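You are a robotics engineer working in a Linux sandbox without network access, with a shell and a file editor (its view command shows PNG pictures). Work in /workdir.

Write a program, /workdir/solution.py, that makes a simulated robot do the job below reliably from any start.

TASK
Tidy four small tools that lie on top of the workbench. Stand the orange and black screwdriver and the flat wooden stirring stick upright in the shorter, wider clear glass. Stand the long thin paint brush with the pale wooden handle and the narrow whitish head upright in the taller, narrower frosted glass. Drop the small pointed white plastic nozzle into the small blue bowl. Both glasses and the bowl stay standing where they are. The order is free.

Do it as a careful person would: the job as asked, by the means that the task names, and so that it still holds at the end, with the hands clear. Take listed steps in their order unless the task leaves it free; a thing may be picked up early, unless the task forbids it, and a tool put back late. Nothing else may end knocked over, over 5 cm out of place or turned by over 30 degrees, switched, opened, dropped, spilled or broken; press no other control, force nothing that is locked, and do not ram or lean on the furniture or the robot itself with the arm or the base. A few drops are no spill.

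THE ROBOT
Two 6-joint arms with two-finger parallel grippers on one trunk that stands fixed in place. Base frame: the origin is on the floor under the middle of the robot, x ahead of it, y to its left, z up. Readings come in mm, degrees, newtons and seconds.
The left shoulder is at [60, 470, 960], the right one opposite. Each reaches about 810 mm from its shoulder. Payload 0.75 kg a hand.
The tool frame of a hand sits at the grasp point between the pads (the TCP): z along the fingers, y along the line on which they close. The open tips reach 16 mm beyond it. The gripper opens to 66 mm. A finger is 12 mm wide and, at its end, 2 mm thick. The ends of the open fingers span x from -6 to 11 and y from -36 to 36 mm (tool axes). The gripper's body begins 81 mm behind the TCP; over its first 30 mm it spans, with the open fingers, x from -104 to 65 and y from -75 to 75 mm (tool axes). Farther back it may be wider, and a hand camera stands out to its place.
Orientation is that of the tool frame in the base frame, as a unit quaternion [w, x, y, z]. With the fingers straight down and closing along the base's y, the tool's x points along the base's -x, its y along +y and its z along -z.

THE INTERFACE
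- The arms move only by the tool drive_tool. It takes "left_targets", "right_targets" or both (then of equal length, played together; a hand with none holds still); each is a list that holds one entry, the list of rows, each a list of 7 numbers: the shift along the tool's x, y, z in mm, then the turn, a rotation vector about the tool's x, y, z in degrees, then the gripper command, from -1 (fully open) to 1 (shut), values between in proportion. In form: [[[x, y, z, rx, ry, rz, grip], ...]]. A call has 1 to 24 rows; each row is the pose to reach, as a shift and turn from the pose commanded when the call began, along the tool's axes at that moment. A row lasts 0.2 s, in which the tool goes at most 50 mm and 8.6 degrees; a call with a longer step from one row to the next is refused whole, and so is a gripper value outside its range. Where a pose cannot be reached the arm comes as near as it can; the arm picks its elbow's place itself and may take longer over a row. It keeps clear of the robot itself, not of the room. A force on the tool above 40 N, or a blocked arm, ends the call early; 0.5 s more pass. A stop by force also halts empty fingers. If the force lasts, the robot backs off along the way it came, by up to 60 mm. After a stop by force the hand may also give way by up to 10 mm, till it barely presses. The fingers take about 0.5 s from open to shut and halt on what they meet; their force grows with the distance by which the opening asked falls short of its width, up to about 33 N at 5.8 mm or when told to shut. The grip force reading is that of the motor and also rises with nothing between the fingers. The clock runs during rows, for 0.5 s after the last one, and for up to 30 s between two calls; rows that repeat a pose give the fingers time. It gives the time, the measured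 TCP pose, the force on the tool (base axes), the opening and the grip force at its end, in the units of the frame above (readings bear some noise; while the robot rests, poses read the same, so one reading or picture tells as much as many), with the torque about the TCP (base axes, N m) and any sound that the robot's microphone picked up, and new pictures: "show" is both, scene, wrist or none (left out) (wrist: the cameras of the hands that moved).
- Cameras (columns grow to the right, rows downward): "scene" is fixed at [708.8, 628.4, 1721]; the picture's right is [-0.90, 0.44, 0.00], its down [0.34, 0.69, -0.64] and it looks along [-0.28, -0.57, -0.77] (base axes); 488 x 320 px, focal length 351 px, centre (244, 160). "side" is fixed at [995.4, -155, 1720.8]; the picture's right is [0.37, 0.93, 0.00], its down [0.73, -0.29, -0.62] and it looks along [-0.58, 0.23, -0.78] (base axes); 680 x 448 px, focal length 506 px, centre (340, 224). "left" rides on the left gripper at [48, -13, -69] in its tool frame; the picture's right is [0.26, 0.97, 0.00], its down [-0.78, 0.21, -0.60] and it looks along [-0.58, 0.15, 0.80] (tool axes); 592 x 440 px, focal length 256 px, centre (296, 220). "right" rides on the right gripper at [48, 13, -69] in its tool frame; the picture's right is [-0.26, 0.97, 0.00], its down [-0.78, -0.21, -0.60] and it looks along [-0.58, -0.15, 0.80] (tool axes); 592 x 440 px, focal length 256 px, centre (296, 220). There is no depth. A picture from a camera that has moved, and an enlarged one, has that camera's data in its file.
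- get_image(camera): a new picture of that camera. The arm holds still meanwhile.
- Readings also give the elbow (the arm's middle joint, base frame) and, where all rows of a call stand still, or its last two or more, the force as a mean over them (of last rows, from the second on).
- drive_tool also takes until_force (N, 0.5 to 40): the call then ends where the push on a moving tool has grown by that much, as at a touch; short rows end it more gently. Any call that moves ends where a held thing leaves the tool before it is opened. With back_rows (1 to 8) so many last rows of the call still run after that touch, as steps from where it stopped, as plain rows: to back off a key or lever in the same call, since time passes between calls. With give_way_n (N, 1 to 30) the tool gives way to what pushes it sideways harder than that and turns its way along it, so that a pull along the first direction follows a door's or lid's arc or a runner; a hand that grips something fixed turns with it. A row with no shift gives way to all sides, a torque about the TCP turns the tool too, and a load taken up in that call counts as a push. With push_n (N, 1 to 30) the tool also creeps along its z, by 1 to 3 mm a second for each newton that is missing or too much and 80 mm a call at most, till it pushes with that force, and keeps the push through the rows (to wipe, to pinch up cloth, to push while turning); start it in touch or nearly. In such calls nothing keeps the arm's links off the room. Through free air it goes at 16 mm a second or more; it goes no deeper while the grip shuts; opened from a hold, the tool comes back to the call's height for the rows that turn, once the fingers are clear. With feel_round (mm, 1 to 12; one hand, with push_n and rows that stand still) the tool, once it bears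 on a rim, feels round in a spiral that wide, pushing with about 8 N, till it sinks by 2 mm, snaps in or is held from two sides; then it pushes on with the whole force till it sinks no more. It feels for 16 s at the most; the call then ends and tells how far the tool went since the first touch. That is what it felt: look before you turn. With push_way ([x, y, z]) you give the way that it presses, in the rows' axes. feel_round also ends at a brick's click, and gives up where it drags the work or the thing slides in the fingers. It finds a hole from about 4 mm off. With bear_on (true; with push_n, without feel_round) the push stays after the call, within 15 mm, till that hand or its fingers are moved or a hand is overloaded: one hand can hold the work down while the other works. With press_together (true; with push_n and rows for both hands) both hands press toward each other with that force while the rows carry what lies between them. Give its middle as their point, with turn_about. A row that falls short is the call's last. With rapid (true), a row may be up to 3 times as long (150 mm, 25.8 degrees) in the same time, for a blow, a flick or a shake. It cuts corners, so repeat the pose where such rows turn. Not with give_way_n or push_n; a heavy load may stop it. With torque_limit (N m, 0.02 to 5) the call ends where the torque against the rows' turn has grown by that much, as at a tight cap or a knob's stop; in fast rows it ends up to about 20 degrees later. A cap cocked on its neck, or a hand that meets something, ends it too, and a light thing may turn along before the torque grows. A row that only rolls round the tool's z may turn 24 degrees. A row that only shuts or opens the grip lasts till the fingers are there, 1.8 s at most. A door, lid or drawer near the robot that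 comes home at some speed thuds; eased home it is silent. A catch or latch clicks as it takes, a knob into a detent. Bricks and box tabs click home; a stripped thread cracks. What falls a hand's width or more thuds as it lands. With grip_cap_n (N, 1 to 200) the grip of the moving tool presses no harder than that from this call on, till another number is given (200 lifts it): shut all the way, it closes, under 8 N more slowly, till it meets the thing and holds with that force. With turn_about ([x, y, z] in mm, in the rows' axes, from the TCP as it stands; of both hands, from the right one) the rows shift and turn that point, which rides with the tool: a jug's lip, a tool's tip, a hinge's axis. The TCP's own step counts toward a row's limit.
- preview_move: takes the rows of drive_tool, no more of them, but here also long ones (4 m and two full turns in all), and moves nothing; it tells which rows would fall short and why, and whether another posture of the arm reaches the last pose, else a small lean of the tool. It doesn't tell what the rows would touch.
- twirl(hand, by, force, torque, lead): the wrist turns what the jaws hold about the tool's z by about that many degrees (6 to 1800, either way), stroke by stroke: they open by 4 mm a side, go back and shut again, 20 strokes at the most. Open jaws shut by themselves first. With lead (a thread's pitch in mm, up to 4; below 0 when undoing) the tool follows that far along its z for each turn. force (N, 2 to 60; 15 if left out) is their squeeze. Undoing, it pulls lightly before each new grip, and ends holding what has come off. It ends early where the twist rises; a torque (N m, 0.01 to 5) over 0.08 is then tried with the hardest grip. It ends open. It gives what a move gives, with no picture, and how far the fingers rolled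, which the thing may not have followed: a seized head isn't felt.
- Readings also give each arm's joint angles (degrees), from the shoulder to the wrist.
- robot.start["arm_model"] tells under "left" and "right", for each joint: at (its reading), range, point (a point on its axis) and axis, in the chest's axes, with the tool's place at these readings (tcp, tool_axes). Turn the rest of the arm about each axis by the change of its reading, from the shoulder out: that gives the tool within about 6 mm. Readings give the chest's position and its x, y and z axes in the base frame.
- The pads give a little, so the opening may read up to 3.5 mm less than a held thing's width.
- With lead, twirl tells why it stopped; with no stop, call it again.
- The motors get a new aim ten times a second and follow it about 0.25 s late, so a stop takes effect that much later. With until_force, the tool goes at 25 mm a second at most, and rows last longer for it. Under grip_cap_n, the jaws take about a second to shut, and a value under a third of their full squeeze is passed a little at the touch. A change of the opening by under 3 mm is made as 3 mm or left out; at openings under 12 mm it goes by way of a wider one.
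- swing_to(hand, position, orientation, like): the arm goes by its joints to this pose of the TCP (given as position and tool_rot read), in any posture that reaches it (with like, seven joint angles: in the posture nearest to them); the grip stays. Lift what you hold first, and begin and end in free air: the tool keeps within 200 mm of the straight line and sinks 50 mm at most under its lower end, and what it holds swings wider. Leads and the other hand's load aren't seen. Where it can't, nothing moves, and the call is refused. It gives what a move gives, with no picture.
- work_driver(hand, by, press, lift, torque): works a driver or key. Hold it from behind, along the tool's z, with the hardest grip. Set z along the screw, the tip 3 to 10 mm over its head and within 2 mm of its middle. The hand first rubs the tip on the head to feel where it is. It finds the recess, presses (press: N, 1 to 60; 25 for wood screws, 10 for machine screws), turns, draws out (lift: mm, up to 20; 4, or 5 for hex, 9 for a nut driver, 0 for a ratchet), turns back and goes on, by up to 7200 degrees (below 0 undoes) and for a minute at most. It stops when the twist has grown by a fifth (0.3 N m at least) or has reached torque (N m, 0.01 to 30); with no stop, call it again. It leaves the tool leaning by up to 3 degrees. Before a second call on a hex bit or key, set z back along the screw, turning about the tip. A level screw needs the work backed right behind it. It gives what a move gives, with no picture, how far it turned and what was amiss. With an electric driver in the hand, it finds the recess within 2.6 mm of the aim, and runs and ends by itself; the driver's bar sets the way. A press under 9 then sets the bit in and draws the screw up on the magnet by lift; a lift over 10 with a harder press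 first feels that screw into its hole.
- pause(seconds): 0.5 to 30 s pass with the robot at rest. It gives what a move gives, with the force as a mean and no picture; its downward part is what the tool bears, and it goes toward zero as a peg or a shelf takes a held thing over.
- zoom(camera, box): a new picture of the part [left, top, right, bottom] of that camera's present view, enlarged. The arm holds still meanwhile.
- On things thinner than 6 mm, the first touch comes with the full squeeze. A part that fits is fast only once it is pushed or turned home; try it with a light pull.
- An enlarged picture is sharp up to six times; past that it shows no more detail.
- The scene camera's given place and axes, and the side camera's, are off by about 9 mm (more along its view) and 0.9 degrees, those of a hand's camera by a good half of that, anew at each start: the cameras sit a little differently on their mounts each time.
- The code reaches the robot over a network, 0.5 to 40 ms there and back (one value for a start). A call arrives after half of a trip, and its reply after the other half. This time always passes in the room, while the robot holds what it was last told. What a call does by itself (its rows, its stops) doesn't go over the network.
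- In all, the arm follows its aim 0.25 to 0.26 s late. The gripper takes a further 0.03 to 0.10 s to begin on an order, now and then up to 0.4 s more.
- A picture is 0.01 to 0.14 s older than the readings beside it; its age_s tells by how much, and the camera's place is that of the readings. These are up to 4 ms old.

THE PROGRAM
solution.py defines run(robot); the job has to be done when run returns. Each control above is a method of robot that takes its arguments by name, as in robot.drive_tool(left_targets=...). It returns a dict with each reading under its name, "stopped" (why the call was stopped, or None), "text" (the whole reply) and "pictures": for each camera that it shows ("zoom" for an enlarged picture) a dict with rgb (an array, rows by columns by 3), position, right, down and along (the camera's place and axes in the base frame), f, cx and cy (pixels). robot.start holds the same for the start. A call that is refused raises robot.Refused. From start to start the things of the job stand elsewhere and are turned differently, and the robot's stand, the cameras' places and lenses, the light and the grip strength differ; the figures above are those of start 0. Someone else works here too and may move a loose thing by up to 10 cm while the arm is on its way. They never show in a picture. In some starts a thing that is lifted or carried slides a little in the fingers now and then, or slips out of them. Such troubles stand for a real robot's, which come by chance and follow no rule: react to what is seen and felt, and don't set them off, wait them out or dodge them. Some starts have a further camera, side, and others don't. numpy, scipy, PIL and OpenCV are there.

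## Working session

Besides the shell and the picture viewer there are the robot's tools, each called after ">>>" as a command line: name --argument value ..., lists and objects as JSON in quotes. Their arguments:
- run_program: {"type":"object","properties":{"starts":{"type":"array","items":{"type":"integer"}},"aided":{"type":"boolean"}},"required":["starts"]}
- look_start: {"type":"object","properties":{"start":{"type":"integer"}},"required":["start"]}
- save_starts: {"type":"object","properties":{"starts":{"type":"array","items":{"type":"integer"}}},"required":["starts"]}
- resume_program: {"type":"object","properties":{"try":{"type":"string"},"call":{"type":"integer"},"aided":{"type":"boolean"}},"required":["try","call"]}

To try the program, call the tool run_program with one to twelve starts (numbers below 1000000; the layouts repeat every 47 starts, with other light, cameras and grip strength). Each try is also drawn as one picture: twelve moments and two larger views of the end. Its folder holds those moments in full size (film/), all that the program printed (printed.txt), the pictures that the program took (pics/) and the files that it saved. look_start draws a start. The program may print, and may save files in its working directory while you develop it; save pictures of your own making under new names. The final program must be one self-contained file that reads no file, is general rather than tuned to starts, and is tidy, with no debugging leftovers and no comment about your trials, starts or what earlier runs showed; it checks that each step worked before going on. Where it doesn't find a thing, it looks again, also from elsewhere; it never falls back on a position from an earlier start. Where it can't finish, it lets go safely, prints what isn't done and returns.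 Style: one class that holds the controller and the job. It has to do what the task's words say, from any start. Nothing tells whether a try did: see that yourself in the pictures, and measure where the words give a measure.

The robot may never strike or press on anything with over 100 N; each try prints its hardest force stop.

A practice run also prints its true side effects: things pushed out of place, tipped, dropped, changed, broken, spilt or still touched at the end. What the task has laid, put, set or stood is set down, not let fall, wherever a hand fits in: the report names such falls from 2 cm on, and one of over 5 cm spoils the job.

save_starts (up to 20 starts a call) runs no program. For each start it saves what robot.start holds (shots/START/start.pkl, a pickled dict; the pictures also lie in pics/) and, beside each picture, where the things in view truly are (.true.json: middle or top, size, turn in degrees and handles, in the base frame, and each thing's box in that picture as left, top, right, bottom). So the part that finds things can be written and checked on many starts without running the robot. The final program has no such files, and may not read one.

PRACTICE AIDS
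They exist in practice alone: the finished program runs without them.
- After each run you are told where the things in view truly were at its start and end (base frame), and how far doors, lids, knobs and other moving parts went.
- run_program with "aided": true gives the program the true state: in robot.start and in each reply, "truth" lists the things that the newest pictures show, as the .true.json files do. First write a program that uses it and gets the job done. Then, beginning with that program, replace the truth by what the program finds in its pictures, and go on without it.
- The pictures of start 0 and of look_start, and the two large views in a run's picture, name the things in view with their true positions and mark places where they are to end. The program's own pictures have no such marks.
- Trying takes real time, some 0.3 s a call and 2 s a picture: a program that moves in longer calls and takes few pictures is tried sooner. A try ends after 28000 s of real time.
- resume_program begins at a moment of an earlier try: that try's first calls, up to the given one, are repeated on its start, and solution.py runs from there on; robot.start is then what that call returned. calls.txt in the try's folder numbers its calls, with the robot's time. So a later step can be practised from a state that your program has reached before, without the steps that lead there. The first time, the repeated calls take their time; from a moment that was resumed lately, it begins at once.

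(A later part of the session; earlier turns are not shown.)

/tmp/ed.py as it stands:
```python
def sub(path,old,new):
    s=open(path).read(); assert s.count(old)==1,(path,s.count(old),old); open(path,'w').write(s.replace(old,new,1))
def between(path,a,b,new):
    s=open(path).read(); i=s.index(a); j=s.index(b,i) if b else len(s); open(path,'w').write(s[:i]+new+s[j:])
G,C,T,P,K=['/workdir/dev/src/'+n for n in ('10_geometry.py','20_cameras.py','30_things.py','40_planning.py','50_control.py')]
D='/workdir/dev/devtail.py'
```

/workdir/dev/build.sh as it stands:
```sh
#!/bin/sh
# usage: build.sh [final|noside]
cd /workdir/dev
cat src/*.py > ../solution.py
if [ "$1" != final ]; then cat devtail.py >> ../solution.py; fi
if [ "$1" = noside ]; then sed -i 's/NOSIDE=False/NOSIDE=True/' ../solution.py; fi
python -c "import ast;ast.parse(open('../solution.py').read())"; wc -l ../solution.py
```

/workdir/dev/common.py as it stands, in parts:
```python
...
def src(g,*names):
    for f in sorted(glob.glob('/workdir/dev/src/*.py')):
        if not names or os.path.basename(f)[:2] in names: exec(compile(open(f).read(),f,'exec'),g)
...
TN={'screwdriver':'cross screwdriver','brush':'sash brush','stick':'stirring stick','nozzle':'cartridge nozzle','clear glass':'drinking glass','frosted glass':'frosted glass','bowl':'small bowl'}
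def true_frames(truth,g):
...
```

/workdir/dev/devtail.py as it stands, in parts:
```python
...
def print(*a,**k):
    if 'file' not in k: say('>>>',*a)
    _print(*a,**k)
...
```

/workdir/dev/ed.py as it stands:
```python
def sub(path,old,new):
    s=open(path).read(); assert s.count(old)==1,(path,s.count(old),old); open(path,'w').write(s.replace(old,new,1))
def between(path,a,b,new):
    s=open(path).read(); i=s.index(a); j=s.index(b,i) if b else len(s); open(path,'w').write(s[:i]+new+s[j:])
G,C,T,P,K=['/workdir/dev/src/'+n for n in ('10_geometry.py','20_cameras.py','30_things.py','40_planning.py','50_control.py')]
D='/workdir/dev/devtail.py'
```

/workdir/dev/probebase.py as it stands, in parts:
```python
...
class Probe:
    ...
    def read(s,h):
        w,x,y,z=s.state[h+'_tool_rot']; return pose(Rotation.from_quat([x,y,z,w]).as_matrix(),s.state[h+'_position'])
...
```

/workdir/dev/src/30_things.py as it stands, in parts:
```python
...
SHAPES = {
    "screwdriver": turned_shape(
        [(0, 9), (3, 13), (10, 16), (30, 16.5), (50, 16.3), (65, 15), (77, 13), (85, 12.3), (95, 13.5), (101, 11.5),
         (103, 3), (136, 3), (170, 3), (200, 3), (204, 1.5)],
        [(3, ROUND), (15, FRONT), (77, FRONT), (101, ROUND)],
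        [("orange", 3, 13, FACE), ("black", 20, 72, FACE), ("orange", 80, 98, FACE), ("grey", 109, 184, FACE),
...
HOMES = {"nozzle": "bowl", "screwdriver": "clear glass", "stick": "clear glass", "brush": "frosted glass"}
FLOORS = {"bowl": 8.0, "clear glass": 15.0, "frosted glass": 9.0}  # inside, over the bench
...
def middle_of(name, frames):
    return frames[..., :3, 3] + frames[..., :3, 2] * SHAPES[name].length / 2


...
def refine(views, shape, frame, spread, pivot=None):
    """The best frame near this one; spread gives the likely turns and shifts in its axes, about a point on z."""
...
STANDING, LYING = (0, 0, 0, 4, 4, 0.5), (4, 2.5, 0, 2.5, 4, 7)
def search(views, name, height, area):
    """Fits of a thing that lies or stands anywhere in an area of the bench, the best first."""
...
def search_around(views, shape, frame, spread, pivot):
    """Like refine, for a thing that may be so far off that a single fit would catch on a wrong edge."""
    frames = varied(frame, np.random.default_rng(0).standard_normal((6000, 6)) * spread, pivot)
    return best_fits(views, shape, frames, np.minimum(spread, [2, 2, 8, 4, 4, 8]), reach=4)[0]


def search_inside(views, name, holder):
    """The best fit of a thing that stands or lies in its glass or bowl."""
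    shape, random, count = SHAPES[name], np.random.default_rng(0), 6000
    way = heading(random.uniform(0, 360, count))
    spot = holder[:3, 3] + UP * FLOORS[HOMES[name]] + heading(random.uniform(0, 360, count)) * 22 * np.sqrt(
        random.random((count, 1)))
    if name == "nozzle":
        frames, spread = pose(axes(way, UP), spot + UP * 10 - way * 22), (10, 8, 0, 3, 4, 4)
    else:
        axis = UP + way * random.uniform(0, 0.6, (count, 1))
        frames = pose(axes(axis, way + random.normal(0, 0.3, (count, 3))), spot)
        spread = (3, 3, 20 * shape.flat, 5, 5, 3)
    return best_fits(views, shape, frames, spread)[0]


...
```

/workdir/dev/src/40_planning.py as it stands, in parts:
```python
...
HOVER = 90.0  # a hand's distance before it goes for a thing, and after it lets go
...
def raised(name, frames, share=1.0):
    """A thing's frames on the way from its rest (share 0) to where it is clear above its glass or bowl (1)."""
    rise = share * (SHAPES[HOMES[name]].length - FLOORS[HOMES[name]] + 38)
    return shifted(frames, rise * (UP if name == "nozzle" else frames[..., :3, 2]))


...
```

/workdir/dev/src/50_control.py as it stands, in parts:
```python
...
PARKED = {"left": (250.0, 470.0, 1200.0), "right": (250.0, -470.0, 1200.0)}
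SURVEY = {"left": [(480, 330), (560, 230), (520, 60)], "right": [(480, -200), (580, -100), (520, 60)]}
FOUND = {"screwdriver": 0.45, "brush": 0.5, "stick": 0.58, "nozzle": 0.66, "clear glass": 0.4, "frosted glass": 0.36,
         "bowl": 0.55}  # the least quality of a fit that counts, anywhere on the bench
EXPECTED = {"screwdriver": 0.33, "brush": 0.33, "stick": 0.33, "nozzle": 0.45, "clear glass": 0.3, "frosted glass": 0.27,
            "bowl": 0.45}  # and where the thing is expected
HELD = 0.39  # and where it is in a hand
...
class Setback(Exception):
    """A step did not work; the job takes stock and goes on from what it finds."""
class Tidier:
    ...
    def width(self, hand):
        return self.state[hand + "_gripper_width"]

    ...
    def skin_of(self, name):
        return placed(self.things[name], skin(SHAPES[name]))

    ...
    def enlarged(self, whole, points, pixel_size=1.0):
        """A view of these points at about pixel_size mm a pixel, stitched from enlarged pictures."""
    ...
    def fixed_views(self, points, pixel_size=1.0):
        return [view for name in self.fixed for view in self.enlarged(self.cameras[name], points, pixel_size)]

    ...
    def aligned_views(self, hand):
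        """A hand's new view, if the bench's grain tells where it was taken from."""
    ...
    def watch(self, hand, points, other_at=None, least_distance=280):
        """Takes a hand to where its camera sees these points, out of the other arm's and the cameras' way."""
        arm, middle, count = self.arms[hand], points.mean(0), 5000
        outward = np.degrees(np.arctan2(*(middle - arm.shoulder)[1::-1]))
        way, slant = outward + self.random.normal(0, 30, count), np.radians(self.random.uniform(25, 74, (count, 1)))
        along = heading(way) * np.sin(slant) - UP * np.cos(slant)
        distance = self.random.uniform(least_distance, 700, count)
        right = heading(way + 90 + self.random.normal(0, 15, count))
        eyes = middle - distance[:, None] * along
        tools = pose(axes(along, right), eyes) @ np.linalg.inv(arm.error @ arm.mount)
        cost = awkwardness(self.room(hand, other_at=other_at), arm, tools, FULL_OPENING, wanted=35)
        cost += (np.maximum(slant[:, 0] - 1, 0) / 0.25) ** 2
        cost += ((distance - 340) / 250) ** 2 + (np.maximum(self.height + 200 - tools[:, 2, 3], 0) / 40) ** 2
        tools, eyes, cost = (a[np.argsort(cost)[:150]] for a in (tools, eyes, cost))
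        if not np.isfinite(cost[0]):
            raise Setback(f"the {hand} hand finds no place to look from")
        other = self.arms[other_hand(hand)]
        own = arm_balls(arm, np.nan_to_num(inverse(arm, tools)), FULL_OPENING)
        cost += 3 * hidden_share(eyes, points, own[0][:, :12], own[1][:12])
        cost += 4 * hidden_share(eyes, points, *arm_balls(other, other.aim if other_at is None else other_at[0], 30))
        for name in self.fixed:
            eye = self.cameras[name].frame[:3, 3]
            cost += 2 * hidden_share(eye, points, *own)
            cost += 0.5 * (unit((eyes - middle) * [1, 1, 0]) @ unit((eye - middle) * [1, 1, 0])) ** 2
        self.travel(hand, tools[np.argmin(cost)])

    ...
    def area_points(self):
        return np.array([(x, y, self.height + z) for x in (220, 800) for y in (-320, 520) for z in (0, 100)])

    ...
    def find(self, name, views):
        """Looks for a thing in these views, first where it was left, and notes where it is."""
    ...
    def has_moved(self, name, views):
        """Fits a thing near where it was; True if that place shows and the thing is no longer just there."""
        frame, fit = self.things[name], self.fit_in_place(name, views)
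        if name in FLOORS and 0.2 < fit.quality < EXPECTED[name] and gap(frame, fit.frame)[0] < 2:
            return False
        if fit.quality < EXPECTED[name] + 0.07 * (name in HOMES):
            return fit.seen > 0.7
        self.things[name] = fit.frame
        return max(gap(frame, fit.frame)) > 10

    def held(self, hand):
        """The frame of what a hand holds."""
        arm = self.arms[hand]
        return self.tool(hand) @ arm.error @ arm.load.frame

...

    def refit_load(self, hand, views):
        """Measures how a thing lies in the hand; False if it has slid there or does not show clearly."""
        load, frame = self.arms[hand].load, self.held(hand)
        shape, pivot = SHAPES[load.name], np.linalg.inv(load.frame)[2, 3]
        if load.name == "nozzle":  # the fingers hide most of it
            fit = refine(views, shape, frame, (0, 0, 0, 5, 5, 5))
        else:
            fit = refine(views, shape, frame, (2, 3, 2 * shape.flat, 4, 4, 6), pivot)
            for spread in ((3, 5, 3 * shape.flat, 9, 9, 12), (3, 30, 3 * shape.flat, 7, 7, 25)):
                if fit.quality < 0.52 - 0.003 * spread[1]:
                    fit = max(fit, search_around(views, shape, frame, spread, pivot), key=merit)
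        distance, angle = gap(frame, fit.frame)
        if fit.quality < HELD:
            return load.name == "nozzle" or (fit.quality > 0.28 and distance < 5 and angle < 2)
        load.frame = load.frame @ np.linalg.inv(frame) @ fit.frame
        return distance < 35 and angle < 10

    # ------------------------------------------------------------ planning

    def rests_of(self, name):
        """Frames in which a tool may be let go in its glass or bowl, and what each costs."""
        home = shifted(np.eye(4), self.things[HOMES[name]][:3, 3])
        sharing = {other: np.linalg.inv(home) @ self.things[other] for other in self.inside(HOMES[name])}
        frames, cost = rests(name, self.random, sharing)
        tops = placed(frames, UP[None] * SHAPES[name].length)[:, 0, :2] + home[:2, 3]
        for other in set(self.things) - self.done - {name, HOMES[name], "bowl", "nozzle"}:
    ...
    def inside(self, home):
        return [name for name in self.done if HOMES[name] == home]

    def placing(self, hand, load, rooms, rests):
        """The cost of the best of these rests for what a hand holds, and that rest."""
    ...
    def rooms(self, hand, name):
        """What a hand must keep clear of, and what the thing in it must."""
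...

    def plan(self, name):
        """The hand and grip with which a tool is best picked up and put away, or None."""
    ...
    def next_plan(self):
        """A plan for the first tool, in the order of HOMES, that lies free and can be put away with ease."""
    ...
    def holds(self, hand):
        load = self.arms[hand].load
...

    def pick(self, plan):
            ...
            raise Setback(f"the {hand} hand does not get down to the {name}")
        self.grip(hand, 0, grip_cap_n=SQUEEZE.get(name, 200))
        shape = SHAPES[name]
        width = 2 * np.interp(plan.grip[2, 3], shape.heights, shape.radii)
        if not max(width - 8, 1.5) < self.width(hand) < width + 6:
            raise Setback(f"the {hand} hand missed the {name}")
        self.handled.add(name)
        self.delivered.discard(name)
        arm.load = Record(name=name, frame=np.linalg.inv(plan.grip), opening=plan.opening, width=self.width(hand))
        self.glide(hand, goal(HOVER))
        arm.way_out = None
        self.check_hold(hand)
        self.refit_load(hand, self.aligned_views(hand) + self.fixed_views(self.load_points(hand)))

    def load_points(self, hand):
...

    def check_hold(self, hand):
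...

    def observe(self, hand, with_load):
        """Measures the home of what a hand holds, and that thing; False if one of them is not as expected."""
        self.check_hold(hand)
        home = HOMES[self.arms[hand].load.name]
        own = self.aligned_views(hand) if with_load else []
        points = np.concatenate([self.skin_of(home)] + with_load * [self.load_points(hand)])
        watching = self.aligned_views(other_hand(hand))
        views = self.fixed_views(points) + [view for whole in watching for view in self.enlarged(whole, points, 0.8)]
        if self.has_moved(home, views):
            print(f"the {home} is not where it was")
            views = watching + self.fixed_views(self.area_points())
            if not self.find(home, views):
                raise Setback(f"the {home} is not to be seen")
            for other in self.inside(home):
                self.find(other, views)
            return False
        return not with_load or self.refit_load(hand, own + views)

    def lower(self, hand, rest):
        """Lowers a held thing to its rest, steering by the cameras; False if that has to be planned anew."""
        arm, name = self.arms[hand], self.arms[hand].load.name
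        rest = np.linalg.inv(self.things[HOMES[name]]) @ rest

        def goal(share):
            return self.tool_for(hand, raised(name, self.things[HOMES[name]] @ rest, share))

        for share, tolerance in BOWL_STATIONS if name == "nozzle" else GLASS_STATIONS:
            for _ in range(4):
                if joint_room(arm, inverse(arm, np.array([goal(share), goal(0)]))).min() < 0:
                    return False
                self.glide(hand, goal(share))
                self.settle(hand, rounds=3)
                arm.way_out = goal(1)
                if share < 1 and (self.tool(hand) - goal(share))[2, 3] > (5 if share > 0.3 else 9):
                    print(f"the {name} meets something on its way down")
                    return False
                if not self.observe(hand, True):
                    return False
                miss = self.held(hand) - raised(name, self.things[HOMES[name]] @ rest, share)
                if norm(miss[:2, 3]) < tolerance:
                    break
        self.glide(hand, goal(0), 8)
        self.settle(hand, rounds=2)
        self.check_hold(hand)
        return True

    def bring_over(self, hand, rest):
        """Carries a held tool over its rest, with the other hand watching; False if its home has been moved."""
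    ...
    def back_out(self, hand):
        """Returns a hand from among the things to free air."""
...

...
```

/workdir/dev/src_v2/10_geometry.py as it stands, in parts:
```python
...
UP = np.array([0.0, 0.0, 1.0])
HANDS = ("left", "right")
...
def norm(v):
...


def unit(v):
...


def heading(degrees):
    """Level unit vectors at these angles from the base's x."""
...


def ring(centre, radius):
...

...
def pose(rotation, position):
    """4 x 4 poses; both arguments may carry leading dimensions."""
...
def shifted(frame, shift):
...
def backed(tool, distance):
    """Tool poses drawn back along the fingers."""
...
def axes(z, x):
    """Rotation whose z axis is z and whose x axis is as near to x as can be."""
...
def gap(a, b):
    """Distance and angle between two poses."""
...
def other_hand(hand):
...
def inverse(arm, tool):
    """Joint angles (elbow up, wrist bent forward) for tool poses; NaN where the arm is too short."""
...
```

```bash
cd /workdir; awk '/PICK brush/{p=1} p' runs/014_start14/dev.log | grep " load \|>>>\|grip\|settle" | cut -c1-150 | sed -n 5,22p; echo; awk '/PICK stick/{p=1} p' runs/014_start15/dev.log | grep " load \|>>>" | cut -c1-150| head -12;  cd runs; python -c "
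import cv2,numpy as np,glob
f=[glob.glob('014_start15/v%03d_*'%n)[0] for n in (52,53)]
cv2.imwrite('/tmp/a.png',np.vstack([cv2.imread(x)[:,360:] for x in f]))"
```

```text
[224 t261 c61]   grip left 0 -> 14.8 33.3 tcp [456.9 358.4 921.1]
[227 t264 c61]   load True 33 ec q 0.56 d [ 0.  3. -1.] [ 1. -0.  0.] foot [-144. -115.   91.] err [-2. -1. -1.] w14.8
[231 t271 c62]   settle left 0 [-0.3  0.7  1.2] [-0.3  0.7  1.2] 0.7 F [-3.9  2.8  1.9] trim [0. 0. 0. 0. 0. 0.]
[235 t271 c64]   load True 34 ec q 0.47 0.47 d [-1. -1.  0.] [-0.  1. -0.] foot [ -7.   8. 149.] err [-3. -2. -1.] w14.8
[237 t274 c64]   settle left 1 [-0.7  1.5  1.6] [-0.1 -0.4 -1.4] 0.7 F [-14.   10.6  -7.2] trim [ 0.2  0.5  0.  -0.5  0.4  0.3]
[241 t274 c66]   load True 35 ec q 0.48 0.47 d [ 0. -0. -0.] [-0.  0.  0.] foot [ -8.   2. 153.] err [-3. -1. -1.] w14.8
[245 t280 c66]   settle left 3 [-0.5 -1.9 -1.8] [-0.4  0.9  0.8] 0.6 F [ 5.4 -2.9 -6.2] trim [ 0.1  0.1 -0.1 -0.7  0.4  0.1]
[249 t280 c67]   load True 36 ec q 0.49 0.52 d [ -7. -15. -13.] [ 1. -1. -0.] foot [-5. 20. 81.] err [ -6.  19. -15.] w14.6
[251 t284 c67]   settle left 1 [-2.1  1.3  3.5] [-0.  -0.3 -1. ] 0.2 F [-14.6   9.6  -3.8] trim [ 0.1  0.6 -0.1 -0.7  0.3  0.1]
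[255 t284 c68]   load True 37 ec q 0.52 d [-0.  1. -2.] [ 0. -0.  0.] foot [-3.  1. 89.] err [ -6.  20. -15.] w14.6
[256 t287 c68]   settle left 0 [-0.2 -1.2 -0.4] [-0.2 -1.2 -0.4] 0.3 F [ 1.  -0.9  5.3] trim [ 0.1  0.6 -0.1 -0.7  0.3  0.1]
[259 t287 c70]   load True 38 ec q 0.49 0.49 d [ 4. -0. -2.] [-0. -2.  0.] foot [-2. -2. 27.] err [ -5.  20. -17.] w14.8
[260 t290 c70]   settle left 0 [ 1.  -1.5 -0.3] [ 1.  -1.5 -0.3] 0.3 F [ 1.7 -0.4  4.2] trim [ 0.1  0.6 -0.1 -0.7  0.3  0.1]
[261 t291 c70]   grip left 44 -> 43.6 0.0 tcp [ 601.6  322.4 1050.2]
[264 t300 c70]   grip left 66.0 -> 65.5 0.0 tcp [ 247.8  464.2 1194.1]
[276 t316 c76] >>> the nozzle is in the bowl
[276 t316 c76] >>> the screwdriver is in the clear glass
[276 t316 c76] >>> the stick is in the clear glass

[328 t352 c73]   load True 49 ec q 0.59 d [ 5. -1. -0.] [-1. -2.  0.] foot [ -93. -101.   72.] err [ 3.  2. -1.] w22.8
[341 t367 c75]   load True 50 eci q 0.53 d [-6. -1.  3.] [-0.  2. -3.] foot [-23.  20. 140.] err [ 3. -1.  3.] w22.8
[347 t370 c77]   load True 51 eci q 0.48 0.52 d [-2.  1. 10.] [ 0.  0. -7.] foot [-22.  15. 145.] err [ 3.  0. 13.] w22.8
[357 t376 c79]   load True 52 eci q 0.46 0.50 d [-8. -0.  3.] [ 0.  2. -5.] foot [-11.  10.  86.] err [ 4.  0. 15.] w22.8
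[364 t379 c81]   load False 53 eci q 0.46 0.51 d [  0.  -0. -15.] [-0.  1. 11.] foot [-17.  12.  69.] err [3. 0. 1.] w22.8
[379 t402 c83]   load True 54 eci q 0.56 d [-1.  1.  0.] [-0.  0.  1.] foot [-16.  15. 146.] err [ 3. -0.  1.] w22.8
[385 t404 c83]   load True 55 eci q 0.55 d [ 1. -0. -3.] [ 0. -1.  1.] foot [-21.  20. 132.] err [ 3. -1. -1.] w22.8
[391 t406 c84]   load True 56 eci q 0.52 d [-2.  1.  4.] [0. 1. 1.] foot [-20.  18. 138.] err [ 3. -1.  2.] w22.8
[400 t410 c85]   load True 57 eci q 0.53 d [ 1. -1. -3.] [-0. -0. -0.] foot [-15.  14.  82.] err [ 3. -0. -1.] w22.8
[409 t415 c86]   load True 58 eci q 0.51 d [ 1. -0.  1.] [-0. -0.  0.] foot [-7.  9. 31.] err [ 3. -1. -0.] w22.8
[430 t447 c92] >>> the nozzle is in the bowl
[430 t447 c92] >>> the screwdriver is in the clear glass
```

View /tmp/a.png

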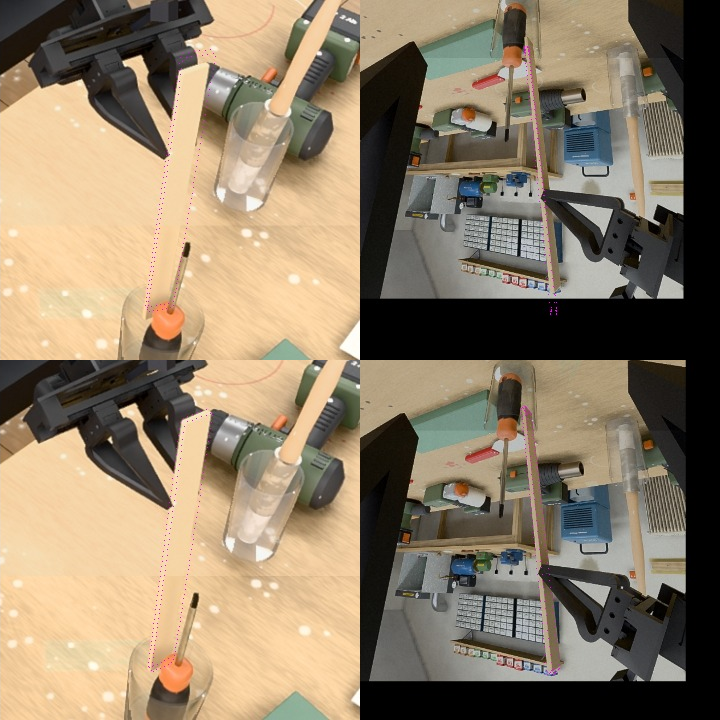

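```bash
cd /workdir/dev; cat > /tmp/e.py <<'E'
import sys; sys.path.insert(0,'/workdir/dev')
from ed import *
sub(T,'''def search_inside(''','''def fit_held(views, name, tool, frame):
    """The fit of a thing that was at this frame in the tool's; it may have slid, but is square between the fingers."""
    shape, square = SHAPES[name], np.array([1, 0, 1])
    frame = pose(axes(frame[:3, 2] * square, frame[:3, 0] * square), frame[:3, 3] * square)
    pivot, frame = np.linalg.inv(frame)[2, 3], tool @ frame
    if name == "nozzle":  # the fingers hide most of it
        return refine(views, shape, frame, (0, 0, 0, 4, 2, 4))
    fit = refine(views, shape, frame, (1.5, 3, 2 * shape.flat, 3, 3, 3), pivot)
    for doubtful, swing, slide in ((0.5, 5, 10), (0.43, 30, 25)):
        if fit.quality < doubtful:
            other = search_around(views, shape, frame, (1.5, swing, 2 * shape.flat, 5, 2.5, slide), pivot)
            fit = other if other.score > fit.score + 3 else fit
    return fit


def search_inside(''')
between(K,'    def refit_load(self','    # ------------------------------------------------------------ planning','''    def refit_load(self, hand, views):
        """Measures how a thing lies in the hand; False if it has slid far there or does not show clearly."""
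        arm = self.arms[hand]
        load, tool = arm.load, self.tool(hand) @ arm.error
        fit = fit_held(views, load.name, tool, load.frame)
        distance, angle = gap(self.held(hand), fit.frame)
        if fit.quality < HELD:
            return load.name == "nozzle" or (fit.quality > 0.28 and distance < 6 and angle < 3)
        load.frame = np.linalg.inv(tool) @ fit.frame
        return distance < 35 and angle < 10

''')
sub(K,'''        arm.load = Record(name=name, frame=np.linalg.inv(plan.grip), opening=plan.opening, width=self.width(hand))
''','''        in_hand = np.linalg.inv(plan.grip)
        in_hand[:3, :3] = axes(in_hand[:3, 2], in_hand[:3, 0] * [1, 0, 1])
        arm.load = Record(name=name, frame=in_hand, opening=plan.opening, width=self.width(hand))
''')
between(K,'    def observe(self','    def lower(self','''    def find_home(self, hand):
        """Looks from several places for the glass or bowl of what a hand holds."""
        home, watcher = HOMES[self.arms[hand].load.name], other_hand(hand)
        print(f"the {home} is not where it was")
        self.back_out(hand)
        views = self.fixed_views(self.area_points())
        for spot in middle_of(home, self.things[home]) + 100 * heading(np.array([0.0, 120, 240])):
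            with suppress(Setback):
                self.watch(watcher, ring(spot, 60), least_distance=380)
                views += self.aligned_views(watcher)
        if not self.find(home, views):
            raise Setback(f"the {home} is not to be seen")
        for other in self.inside(home):
            self.find(other, views)

    def observe(self, hand, with_load):
        """Measures the home of what a hand holds, and that thing; False if one of them is not as expected."""
        self.check_hold(hand)
        home = HOMES[self.arms[hand].load.name]
        own = self.aligned_views(hand) if with_load else []
        points = np.concatenate([self.skin_of(home)] + with_load * [self.load_points(hand)])
        views = self.fixed_views(points)
        views += [view for whole in self.aligned_views(other_hand(hand)) for view in self.enlarged(whole, points, 0.8)]
        if self.has_moved(home, views):
            self.find_home(hand)
            return False
        return not with_load or self.refit_load(hand, own + views)

''')
sub(K,'''                miss = self.held(hand) - raised(name, self.things[HOMES[name]] @ rest, share)
                if norm(miss[:2, 3]) < tolerance:
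                    break
''','''                miss = norm((self.held(hand) - raised(name, self.things[HOMES[name]] @ rest, share))[:2, 3])
                if share < 1 and miss > 3.5 * tolerance:
                    print(f"the {name} is off its way down")
                    return False
                if miss < tolerance:
                    break
''')
sub(K,'"clear glass": 0.4, "frosted glass": 0.36','"clear glass": 0.42, "frosted glass": 0.37')
E
python /tmp/e.py; cat > /tmp/t4.py <<'E'
import sys; sys.path.insert(0,'/workdir/dev')
from common import *
src(globals())
R={}; rng=np.random.default_rng(0)
for d in sorted(glob.glob('/workdir/runs/01[234]_start*'))[int(sys.argv[1])::2]:
    last=None
    for f in sorted(glob.glob(d+'/k*_load.pkl')):
        K=pickle.load(open(f,'rb')); name=K['name']; n=n+1 if name==last else 0; last=name
        if n not in (1,4): continue
        V=[v for v in K['views'] if v.name!='side']; V=V[1:] if V[0].name in HANDS else V
        if len(V)<2: continue
        home=HOMES[name]; c=K['truth'][TN[home]]['centre']; F=pose(np.eye(3),[c[0]+2,c[1],880])
        a=refine(V,SHAPES[home],F,(0,0,0,6,6,1)); a=refine(V,SHAPES[home],a.frame,STANDING); R.setdefault((home,0),[]).append((a.quality,0))
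        for dist in (20,40,80):
            G=shifted(a.frame,dist*heading(rng.uniform(0,360))); b=refine(V,SHAPES[home],G,STANDING); R.setdefault((home,dist),[]).append((b.quality,gap(G,b.frame)[0]))
pickle.dump(R,open(f'/tmp/r{sys.argv[1]}.pkl','wb'))
E
export OMP_NUM_THREADS=1; (python /tmp/t4.py 0 & python /tmp/t4.py 1; wait); python -c "
import pickle,numpy as np
A,B=[pickle.load(open(f'/tmp/r{i}.pkl','rb')) for i in (0,1)]
for k in sorted(A):
    a=np.array(A[k]+B[k]); s=a[a[:,1]<=10]; print(k,len(a),len(s),'q',(100*np.percentile(s[:,0],[0,5,50,95,100])).round(0),'same-place',((a[:,1]<2)&(a[:,0]>.2)).sum())
"
```

```text
('bowl', 0) 22 22 q [64. 71. 77. 82. 84.] same-place 22
('bowl', 20) 22 7 q [22. 24. 28. 37. 37.] same-place 2
('bowl', 40) 22 22 q [-2. -1.  8. 28. 33.] same-place 1
('bowl', 80) 22 22 q [-13. -12.  -3.  14.  16.] same-place 0
('clear glass', 0) 81 81 q [28. 52. 66. 71. 73.] same-place 81
('clear glass', 20) 81 58 q [-9. -7. 11. 22. 25.] same-place 0
('clear glass', 40) 81 79 q [-14. -11.  -3.   9.  10.] same-place 0
('clear glass', 80) 81 81 q [-19. -15.  -6.   4.  15.] same-place 0
('frosted glass', 0) 26 26 q [33. 40. 51. 64. 66.] same-place 26
('frosted glass', 20) 26 23 q [-9. -8.  6. 23. 28.] same-place 0
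('frosted glass', 40) 26 26 q [-14. -12.  -5.  12.  20.] same-place 0
('frosted glass', 80) 26 26 q [-16. -13.  -5.   3.   7.] same-place 0
```

```bash
cd /workdir/dev; cat > /tmp/e.py <<'E'
import sys; sys.path.insert(0,'/workdir/dev')
from ed import *
sub(K,'if name in FLOORS and 0.2 < fit.quality','if SHAPES[name].glass and 0.2 < fit.quality')
between(K,'EXPECTED = ','HELD = ','''EXPECTED = {"screwdriver": 0.33, "brush": 0.33, "stick": 0.33, "nozzle": 0.45, "clear glass": 0.3, "frosted glass": 0.3,
            "bowl": 0.45}  # and where the thing is expected
''')
E
python /tmp/e.py; ./build.sh noside; cat > t_watch.py <<'E'
import sys,time
from common import *
src(globals())
class R:
    def __init__(s,st): s.start=st
for n in eval(sys.argv[1]):
    st,tr=load(n); T=Tidier(R(st)); T.fixed=['scene']
    T.things=true_frames(tr.values(),globals()); T.found=set(T.things); out=''
    for h in HANDS: T.arms[h].aim=inverse(T.arms[h],pose(axes(-UP,-heading(0.0)),PARKED[h]))
    while True:
        p=T.next_plan()
        if not p: break
        L=Record(name=p.name,frame=np.linalg.inv(p.grip),opening=p.opening); c,rest=T.placing(p.hand,L,T.rooms(p.hand,p.name),T.rests_of(p.name))
        a=T.arms[p.hand]; a.load=L; keep=a.aim; a.aim=inverse(a,backed(p.frame@p.grip,HOVER)); got=[]
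        T.travel=lambda h,t: got.append((h,t)); T.observe=lambda *a: True
        T.bring_over(p.hand,rest); a.load=None; a.aim=keep
        if len(got)<2: out+=f' | {p.name[:5]} NONE'
        else:
            h,t=got[0]; eye=(t@T.arms[h].mount); m=T.things[HOMES[p.name]][:3,3]+UP*100; s=T.cameras['scene'].frame[:3,3]
            out+=f' | {p.name[:5]} d{norm(eye[:3,3]-m):.0f} s{np.degrees(np.arccos(-eye[2,2])):.0f} a{np.degrees(np.arccos(unit(eye[:3,3]-m)@unit(s-m))):.0f} e{inverse(T.arms[h],t)[2]:.0f}'
        T.things[p.name]=rest; T.done.add(p.name)
    print(n,out,flush=True)
E
export OMP_NUM_THREADS=1; (python t_watch.py 'range(0,18)' > /tmp/p0.txt 2>&1 & python t_watch.py 'range(18,36)' > /tmp/p1.txt 2>&1; wait); cat /tmp/p0.txt /tmp/p1.txt | cut -c1-150
```

```text
1737 ../solution.py
0  | nozzl d418 s64 a56 e55 | screw d369 s61 a86 e64 | stick d373 s60 a52 e74 | brush d445 s64 a92 e56
1  | nozzl d418 s64 a92 e57 | brush d462 s66 a46 e54 | screw d400 s56 a55 e65 | stick d454 s57 a52 e76
2  | nozzl d418 s64 a47 e63 | screw d373 s59 a74 e61 | stick d405 s59 a76 e71 | brush d514 s70 a82 e57
3  | nozzl d418 s64 a97 e59 | screw d382 s58 a61 e68 | stick d435 s54 a82 e64 | brush d505 s65 a51 e55
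4  | nozzl d458 s64 a71 e55 | screw d392 s58 a83 e58 | stick d373 s57 a64 e62 | brush d497 s64 a78 e55
5  | nozzl d418 s60 a94 e57 | screw d392 s58 a73 e69 | stick d361 s59 a71 e62 | brush d467 s68 a77 e54
6  | nozzl d418 s64 a40 e62 | screw d397 s58 a78 e56 | stick d417 s58 a88 e65 | brush d525 s66 a89 e56
7  | nozzl d371 s58 a75 e65 | screw d395 s62 a74 e54 | stick d449 s63 a70 e55 | brush d514 s70 a76 e55
8  | nozzl d432 s61 a105 e57 | screw d356 s57 a68 e83 | stick d337 s58 a90 e64 | brush d563 s69 a65 e58
9  | nozzl d418 s60 a70 e62 | brush d473 s69 a25 e54 | screw d400 s56 a30 e70 | stick d375 s51 a64 e98
10  | nozzl d372 s59 a85 e60 | screw d401 s59 a74 e63 | stick d412 s60 a66 e61 | brush d512 s68 a68 e57
11  | nozzl d460 s65 a51 e57 | screw d345 s59 a100 e60 | stick d358 s60 a62 e97 | brush d454 s66 a102 e55
12  | nozzl d413 s63 a97 e56 | brush d476 s68 a69 e55 | screw d394 s62 a73 e56 | stick d415 s65 a66 e59
13  | nozzl d418 s60 a51 e68 | screw d410 s62 a98 e57 | stick d433 s61 a103 e56 | brush d476 s68 a103 e55
14  | nozzl d405 s61 a90 e56 | screw d407 s56 a55 e66 | stick d417 s58 a46 e76 | brush d533 s71 a40 e58
15  | nozzl d452 s64 a89 e62 | screw d403 s59 a65 e57 | stick d412 s60 a87 e75 | brush d525 s66 a54 e57
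16  | nozzl d372 s59 a82 e66 | screw d346 s59 a75 e73 | stick d361 s59 a75 e75 | brush d534 s69 a79 e55
17  | nozzl d455 s63 a96 e55 | screw d390 s58 a61 e69 | stick d381 s57 a94 e72 | brush d454 s66 a51 e55
18  | nozzl d342 s56 a92 e69 | screw d417 s62 a48 e56 | stick d484 s61 a41 e61 | brush d525 s66 a42 e56
19  | nozzl d386 s59 a83 e56 | brush d505 s70 a83 e56 | screw d355 s55 a69 e68 | stick d329 s52 a67 e71
20  | nozzl d418 s60 a83 e57 | brush d520 s71 a93 e56 | screw d355 s55 a82 e56 | stick d387 s59 a88 e68
21  | nozzl d432 s61 a70 e56 | screw d397 s58 a21 e63 | stick d327 s55 a67 e80 | brush d465 s65 a17 e58
22  | nozzl d453 s61 a45 e60 | brush d498 s70 a88 e57 | screw d362 s59 a82 e61 | stick d405 s55 a50 e64
23  | nozzl d370 s60 a68 e60 | screw d395 s62 a98 e61 | stick d405 s61 a91 e53 | brush d519 s69 a88 e55
24  | nozzl d385 s61 a57 e60 | screw d392 s58 a93 e64 | stick d357 s56 a57 e81 | brush d512 s68 a90 e55
25  | nozzl d384 s55 a85 e72 | screw d401 s56 a33 e62 | stick d425 s59 a18 e85 | brush d486 s66 a18 e56
26  | nozzl d397 s60 a96 e65 | screw d384 s58 a56 e79 | stick d417 s58 a48 e88 | brush d525 s66 a35 e55
27  | nozzl d356 s56 a66 e67 | screw d382 s55 a87 e56 | stick d362 s59 a93 e63 | brush d519 s69 a94 e56
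28  | nozzl d371 s58 a110 e58 | screw d382 s58 a59 e68 | stick d435 s54 a88 e74 | brush d454 s66 a49 e57
29  | nozzl d411 s64 a87 e56 | brush d505 s70 a57 e55 | screw d351 s56 a63 e75 | stick d405 s55 a54 e70
30  | nozzl d430 s62 a68 e56 | screw d382 s55 a74 e62 | stick d342 s55 a59 e80 | brush d521 s68 a77 e58
31  | nozzl d385 s61 a57 e61 | screw d397 s58 a99 e56 | stick d406 s59 a105 e66 | brush d383 s63 a105 e56
32  | nozzl d405 s61 a94 e58 | screw d407 s56 a58 e76 | stick d418 s59 a52 e88 | brush d525 s66 a42 e57
33  | nozzl d371 s59 a97 e73 | brush d449 s64 a46 e53 | screw d400 s56 a55 e70 | stick d413 s57 a91 e95
34  | nozzl d372 s59 a108 e66 | screw d369 s59 a68 e94 | stick d394 s60 a71 e97 | brush d486 s66 a59 e56
35  | nozzl d386 s59 a108 e60 | screw d371 s62 a68 e61 | stick d394 s60 a67 e56 | brush d533 s71 a56 e58
```

```bash
cd /workdir/dev; sed -i 's|cost += 0.5 \* (unit((eyes - middle) \* \[1, 1, 0\]) @ unit((eye - middle) \* \[1, 1, 0\])) \*\* 2|cost += (unit((eyes - middle) * [1, 1, 0]) @ unit((eye - middle) * [1, 1, 0])) ** 2 / len(self.fixed)|' src/50_control.py; ./build.sh noside; cat > sum.py <<'E'
"""usage: sum.py RUNPREFIX : one line of margins per try"""
import sys,glob,re,numpy as np
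for d in sorted(glob.glob(f'/workdir/runs/{sys.argv[1]}_start*'),key=lambda s:int(s.split('start')[1])):
    L=open(d+'/dev.log').read().split('\n'); name=None; E={}; Q={}; nv=9; F={}; first={}
    for l in L:
        m=re.search(r'PICK (\w+)',l)
        if m: name=m[1]; n=0
        m=re.search(r'load (\w+) \d+ (\w+) q ([\d. ]+) d .*err \[(.*)\]',l)
        if m:
            n+=1
            if n>1: E.setdefault(name,[]).append(np.array(m[4].split(),float)); Q.setdefault(name,[]).append(max(map(float,m[3].split()))); nv=min(nv,len(m[2]))
        m=re.search(r'find ([a-z ]+?) True (done)? .*?(q.*) err',l)
        if m:
            q=max(float(x) for x in re.findall(r'q(-?[\d.]+)',m[3]))
            if m[2]: F[m[1]]=min(F.get(m[1],9),q)
            else: first.setdefault(m[1],q)
    off=np.median(np.concatenate([v for k,v in E.items() if k!='nozzle']),0)
    f=np.array([l.split()[9:12] for l in open(d+'/force.txt')],float)
    print(d.split('start')[1].rjust(3),'held err/q',' '.join('%s%.0f/%.2f'%(k[:2],np.linalg.norm(np.array(v)-off,axis=1).max(),min(Q[k])) for k,v in sorted(E.items())),'views',nv,'| first',' '.join('%s%.0f'%(k[:2],100*v) for k,v in first.items()),'| in',' '.join('%s%.0f'%(k[:2],100*v) for k,v in sorted(F.items())),'| F%.0f'%np.linalg.norm(f,axis=1).max(),'noalign',sum('align' in l and 'False' in l for l in L))
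E
python sum.py 014
```

```text
1737 ../solution.py
 13 held err/q br3/0.43 no3/0.24 sc5/0.61 st3/0.61 views 2 | first bo82 fr51 cl56 br71 sc72 st73 no91 | in br44 no49 sc49 st62 | F32 noalign 2
 14 held err/q br25/0.47 no4/0.33 sc4/0.47 st2/0.43 views 2 | first bo80 fr42 cl59 br72 sc69 st65 no84 | in br44 no59 sc39 st35 | F26 noalign 5
 15 held err/q br2/0.53 no4/0.52 sc3/0.57 st14/0.50 views 3 | first bo86 fr38 cl56 br71 sc74 st72 no89 | in br64 no65 sc57 st53 | F35 noalign 0
 16 held err/q br32/0.50 no11/0.45 sc5/0.66 st2/0.62 views 2 | first bo82 fr45 cl59 br75 sc73 st71 no91 | in br55 no59 sc61 st69 | F31 noalign 3
 17 held err/q br2/0.47 no3/0.43 sc4/0.57 st2/0.53 views 2 | first bo82 fr37 cl61 br68 sc70 st70 no78 | in br52 no67 sc37 st45 | F31 noalign 3
 18 held err/q br2/0.49 no2/0.28 sc3/0.60 st2/0.60 views 3 | first bo83 fr47 cl56 br72 sc65 st67 no84 | in br44 no65 sc53 st67 | F24 noalign 0
 51 held err/q br1/0.57 no4/0.20 sc4/0.53 st3/0.56 views 2 | first bo85 fr50 cl54 br71 sc71 st76 no84 | in br53 no64 sc44 st62 | F31 noalign 3
 56 held err/q br4/0.45 no4/0.51 sc4/0.57 st3/0.56 views 2 | first bo85 fr44 cl65 br71 sc58 st73 no85 | in br43 no63 sc44 st60 | F34 noalign 2
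```

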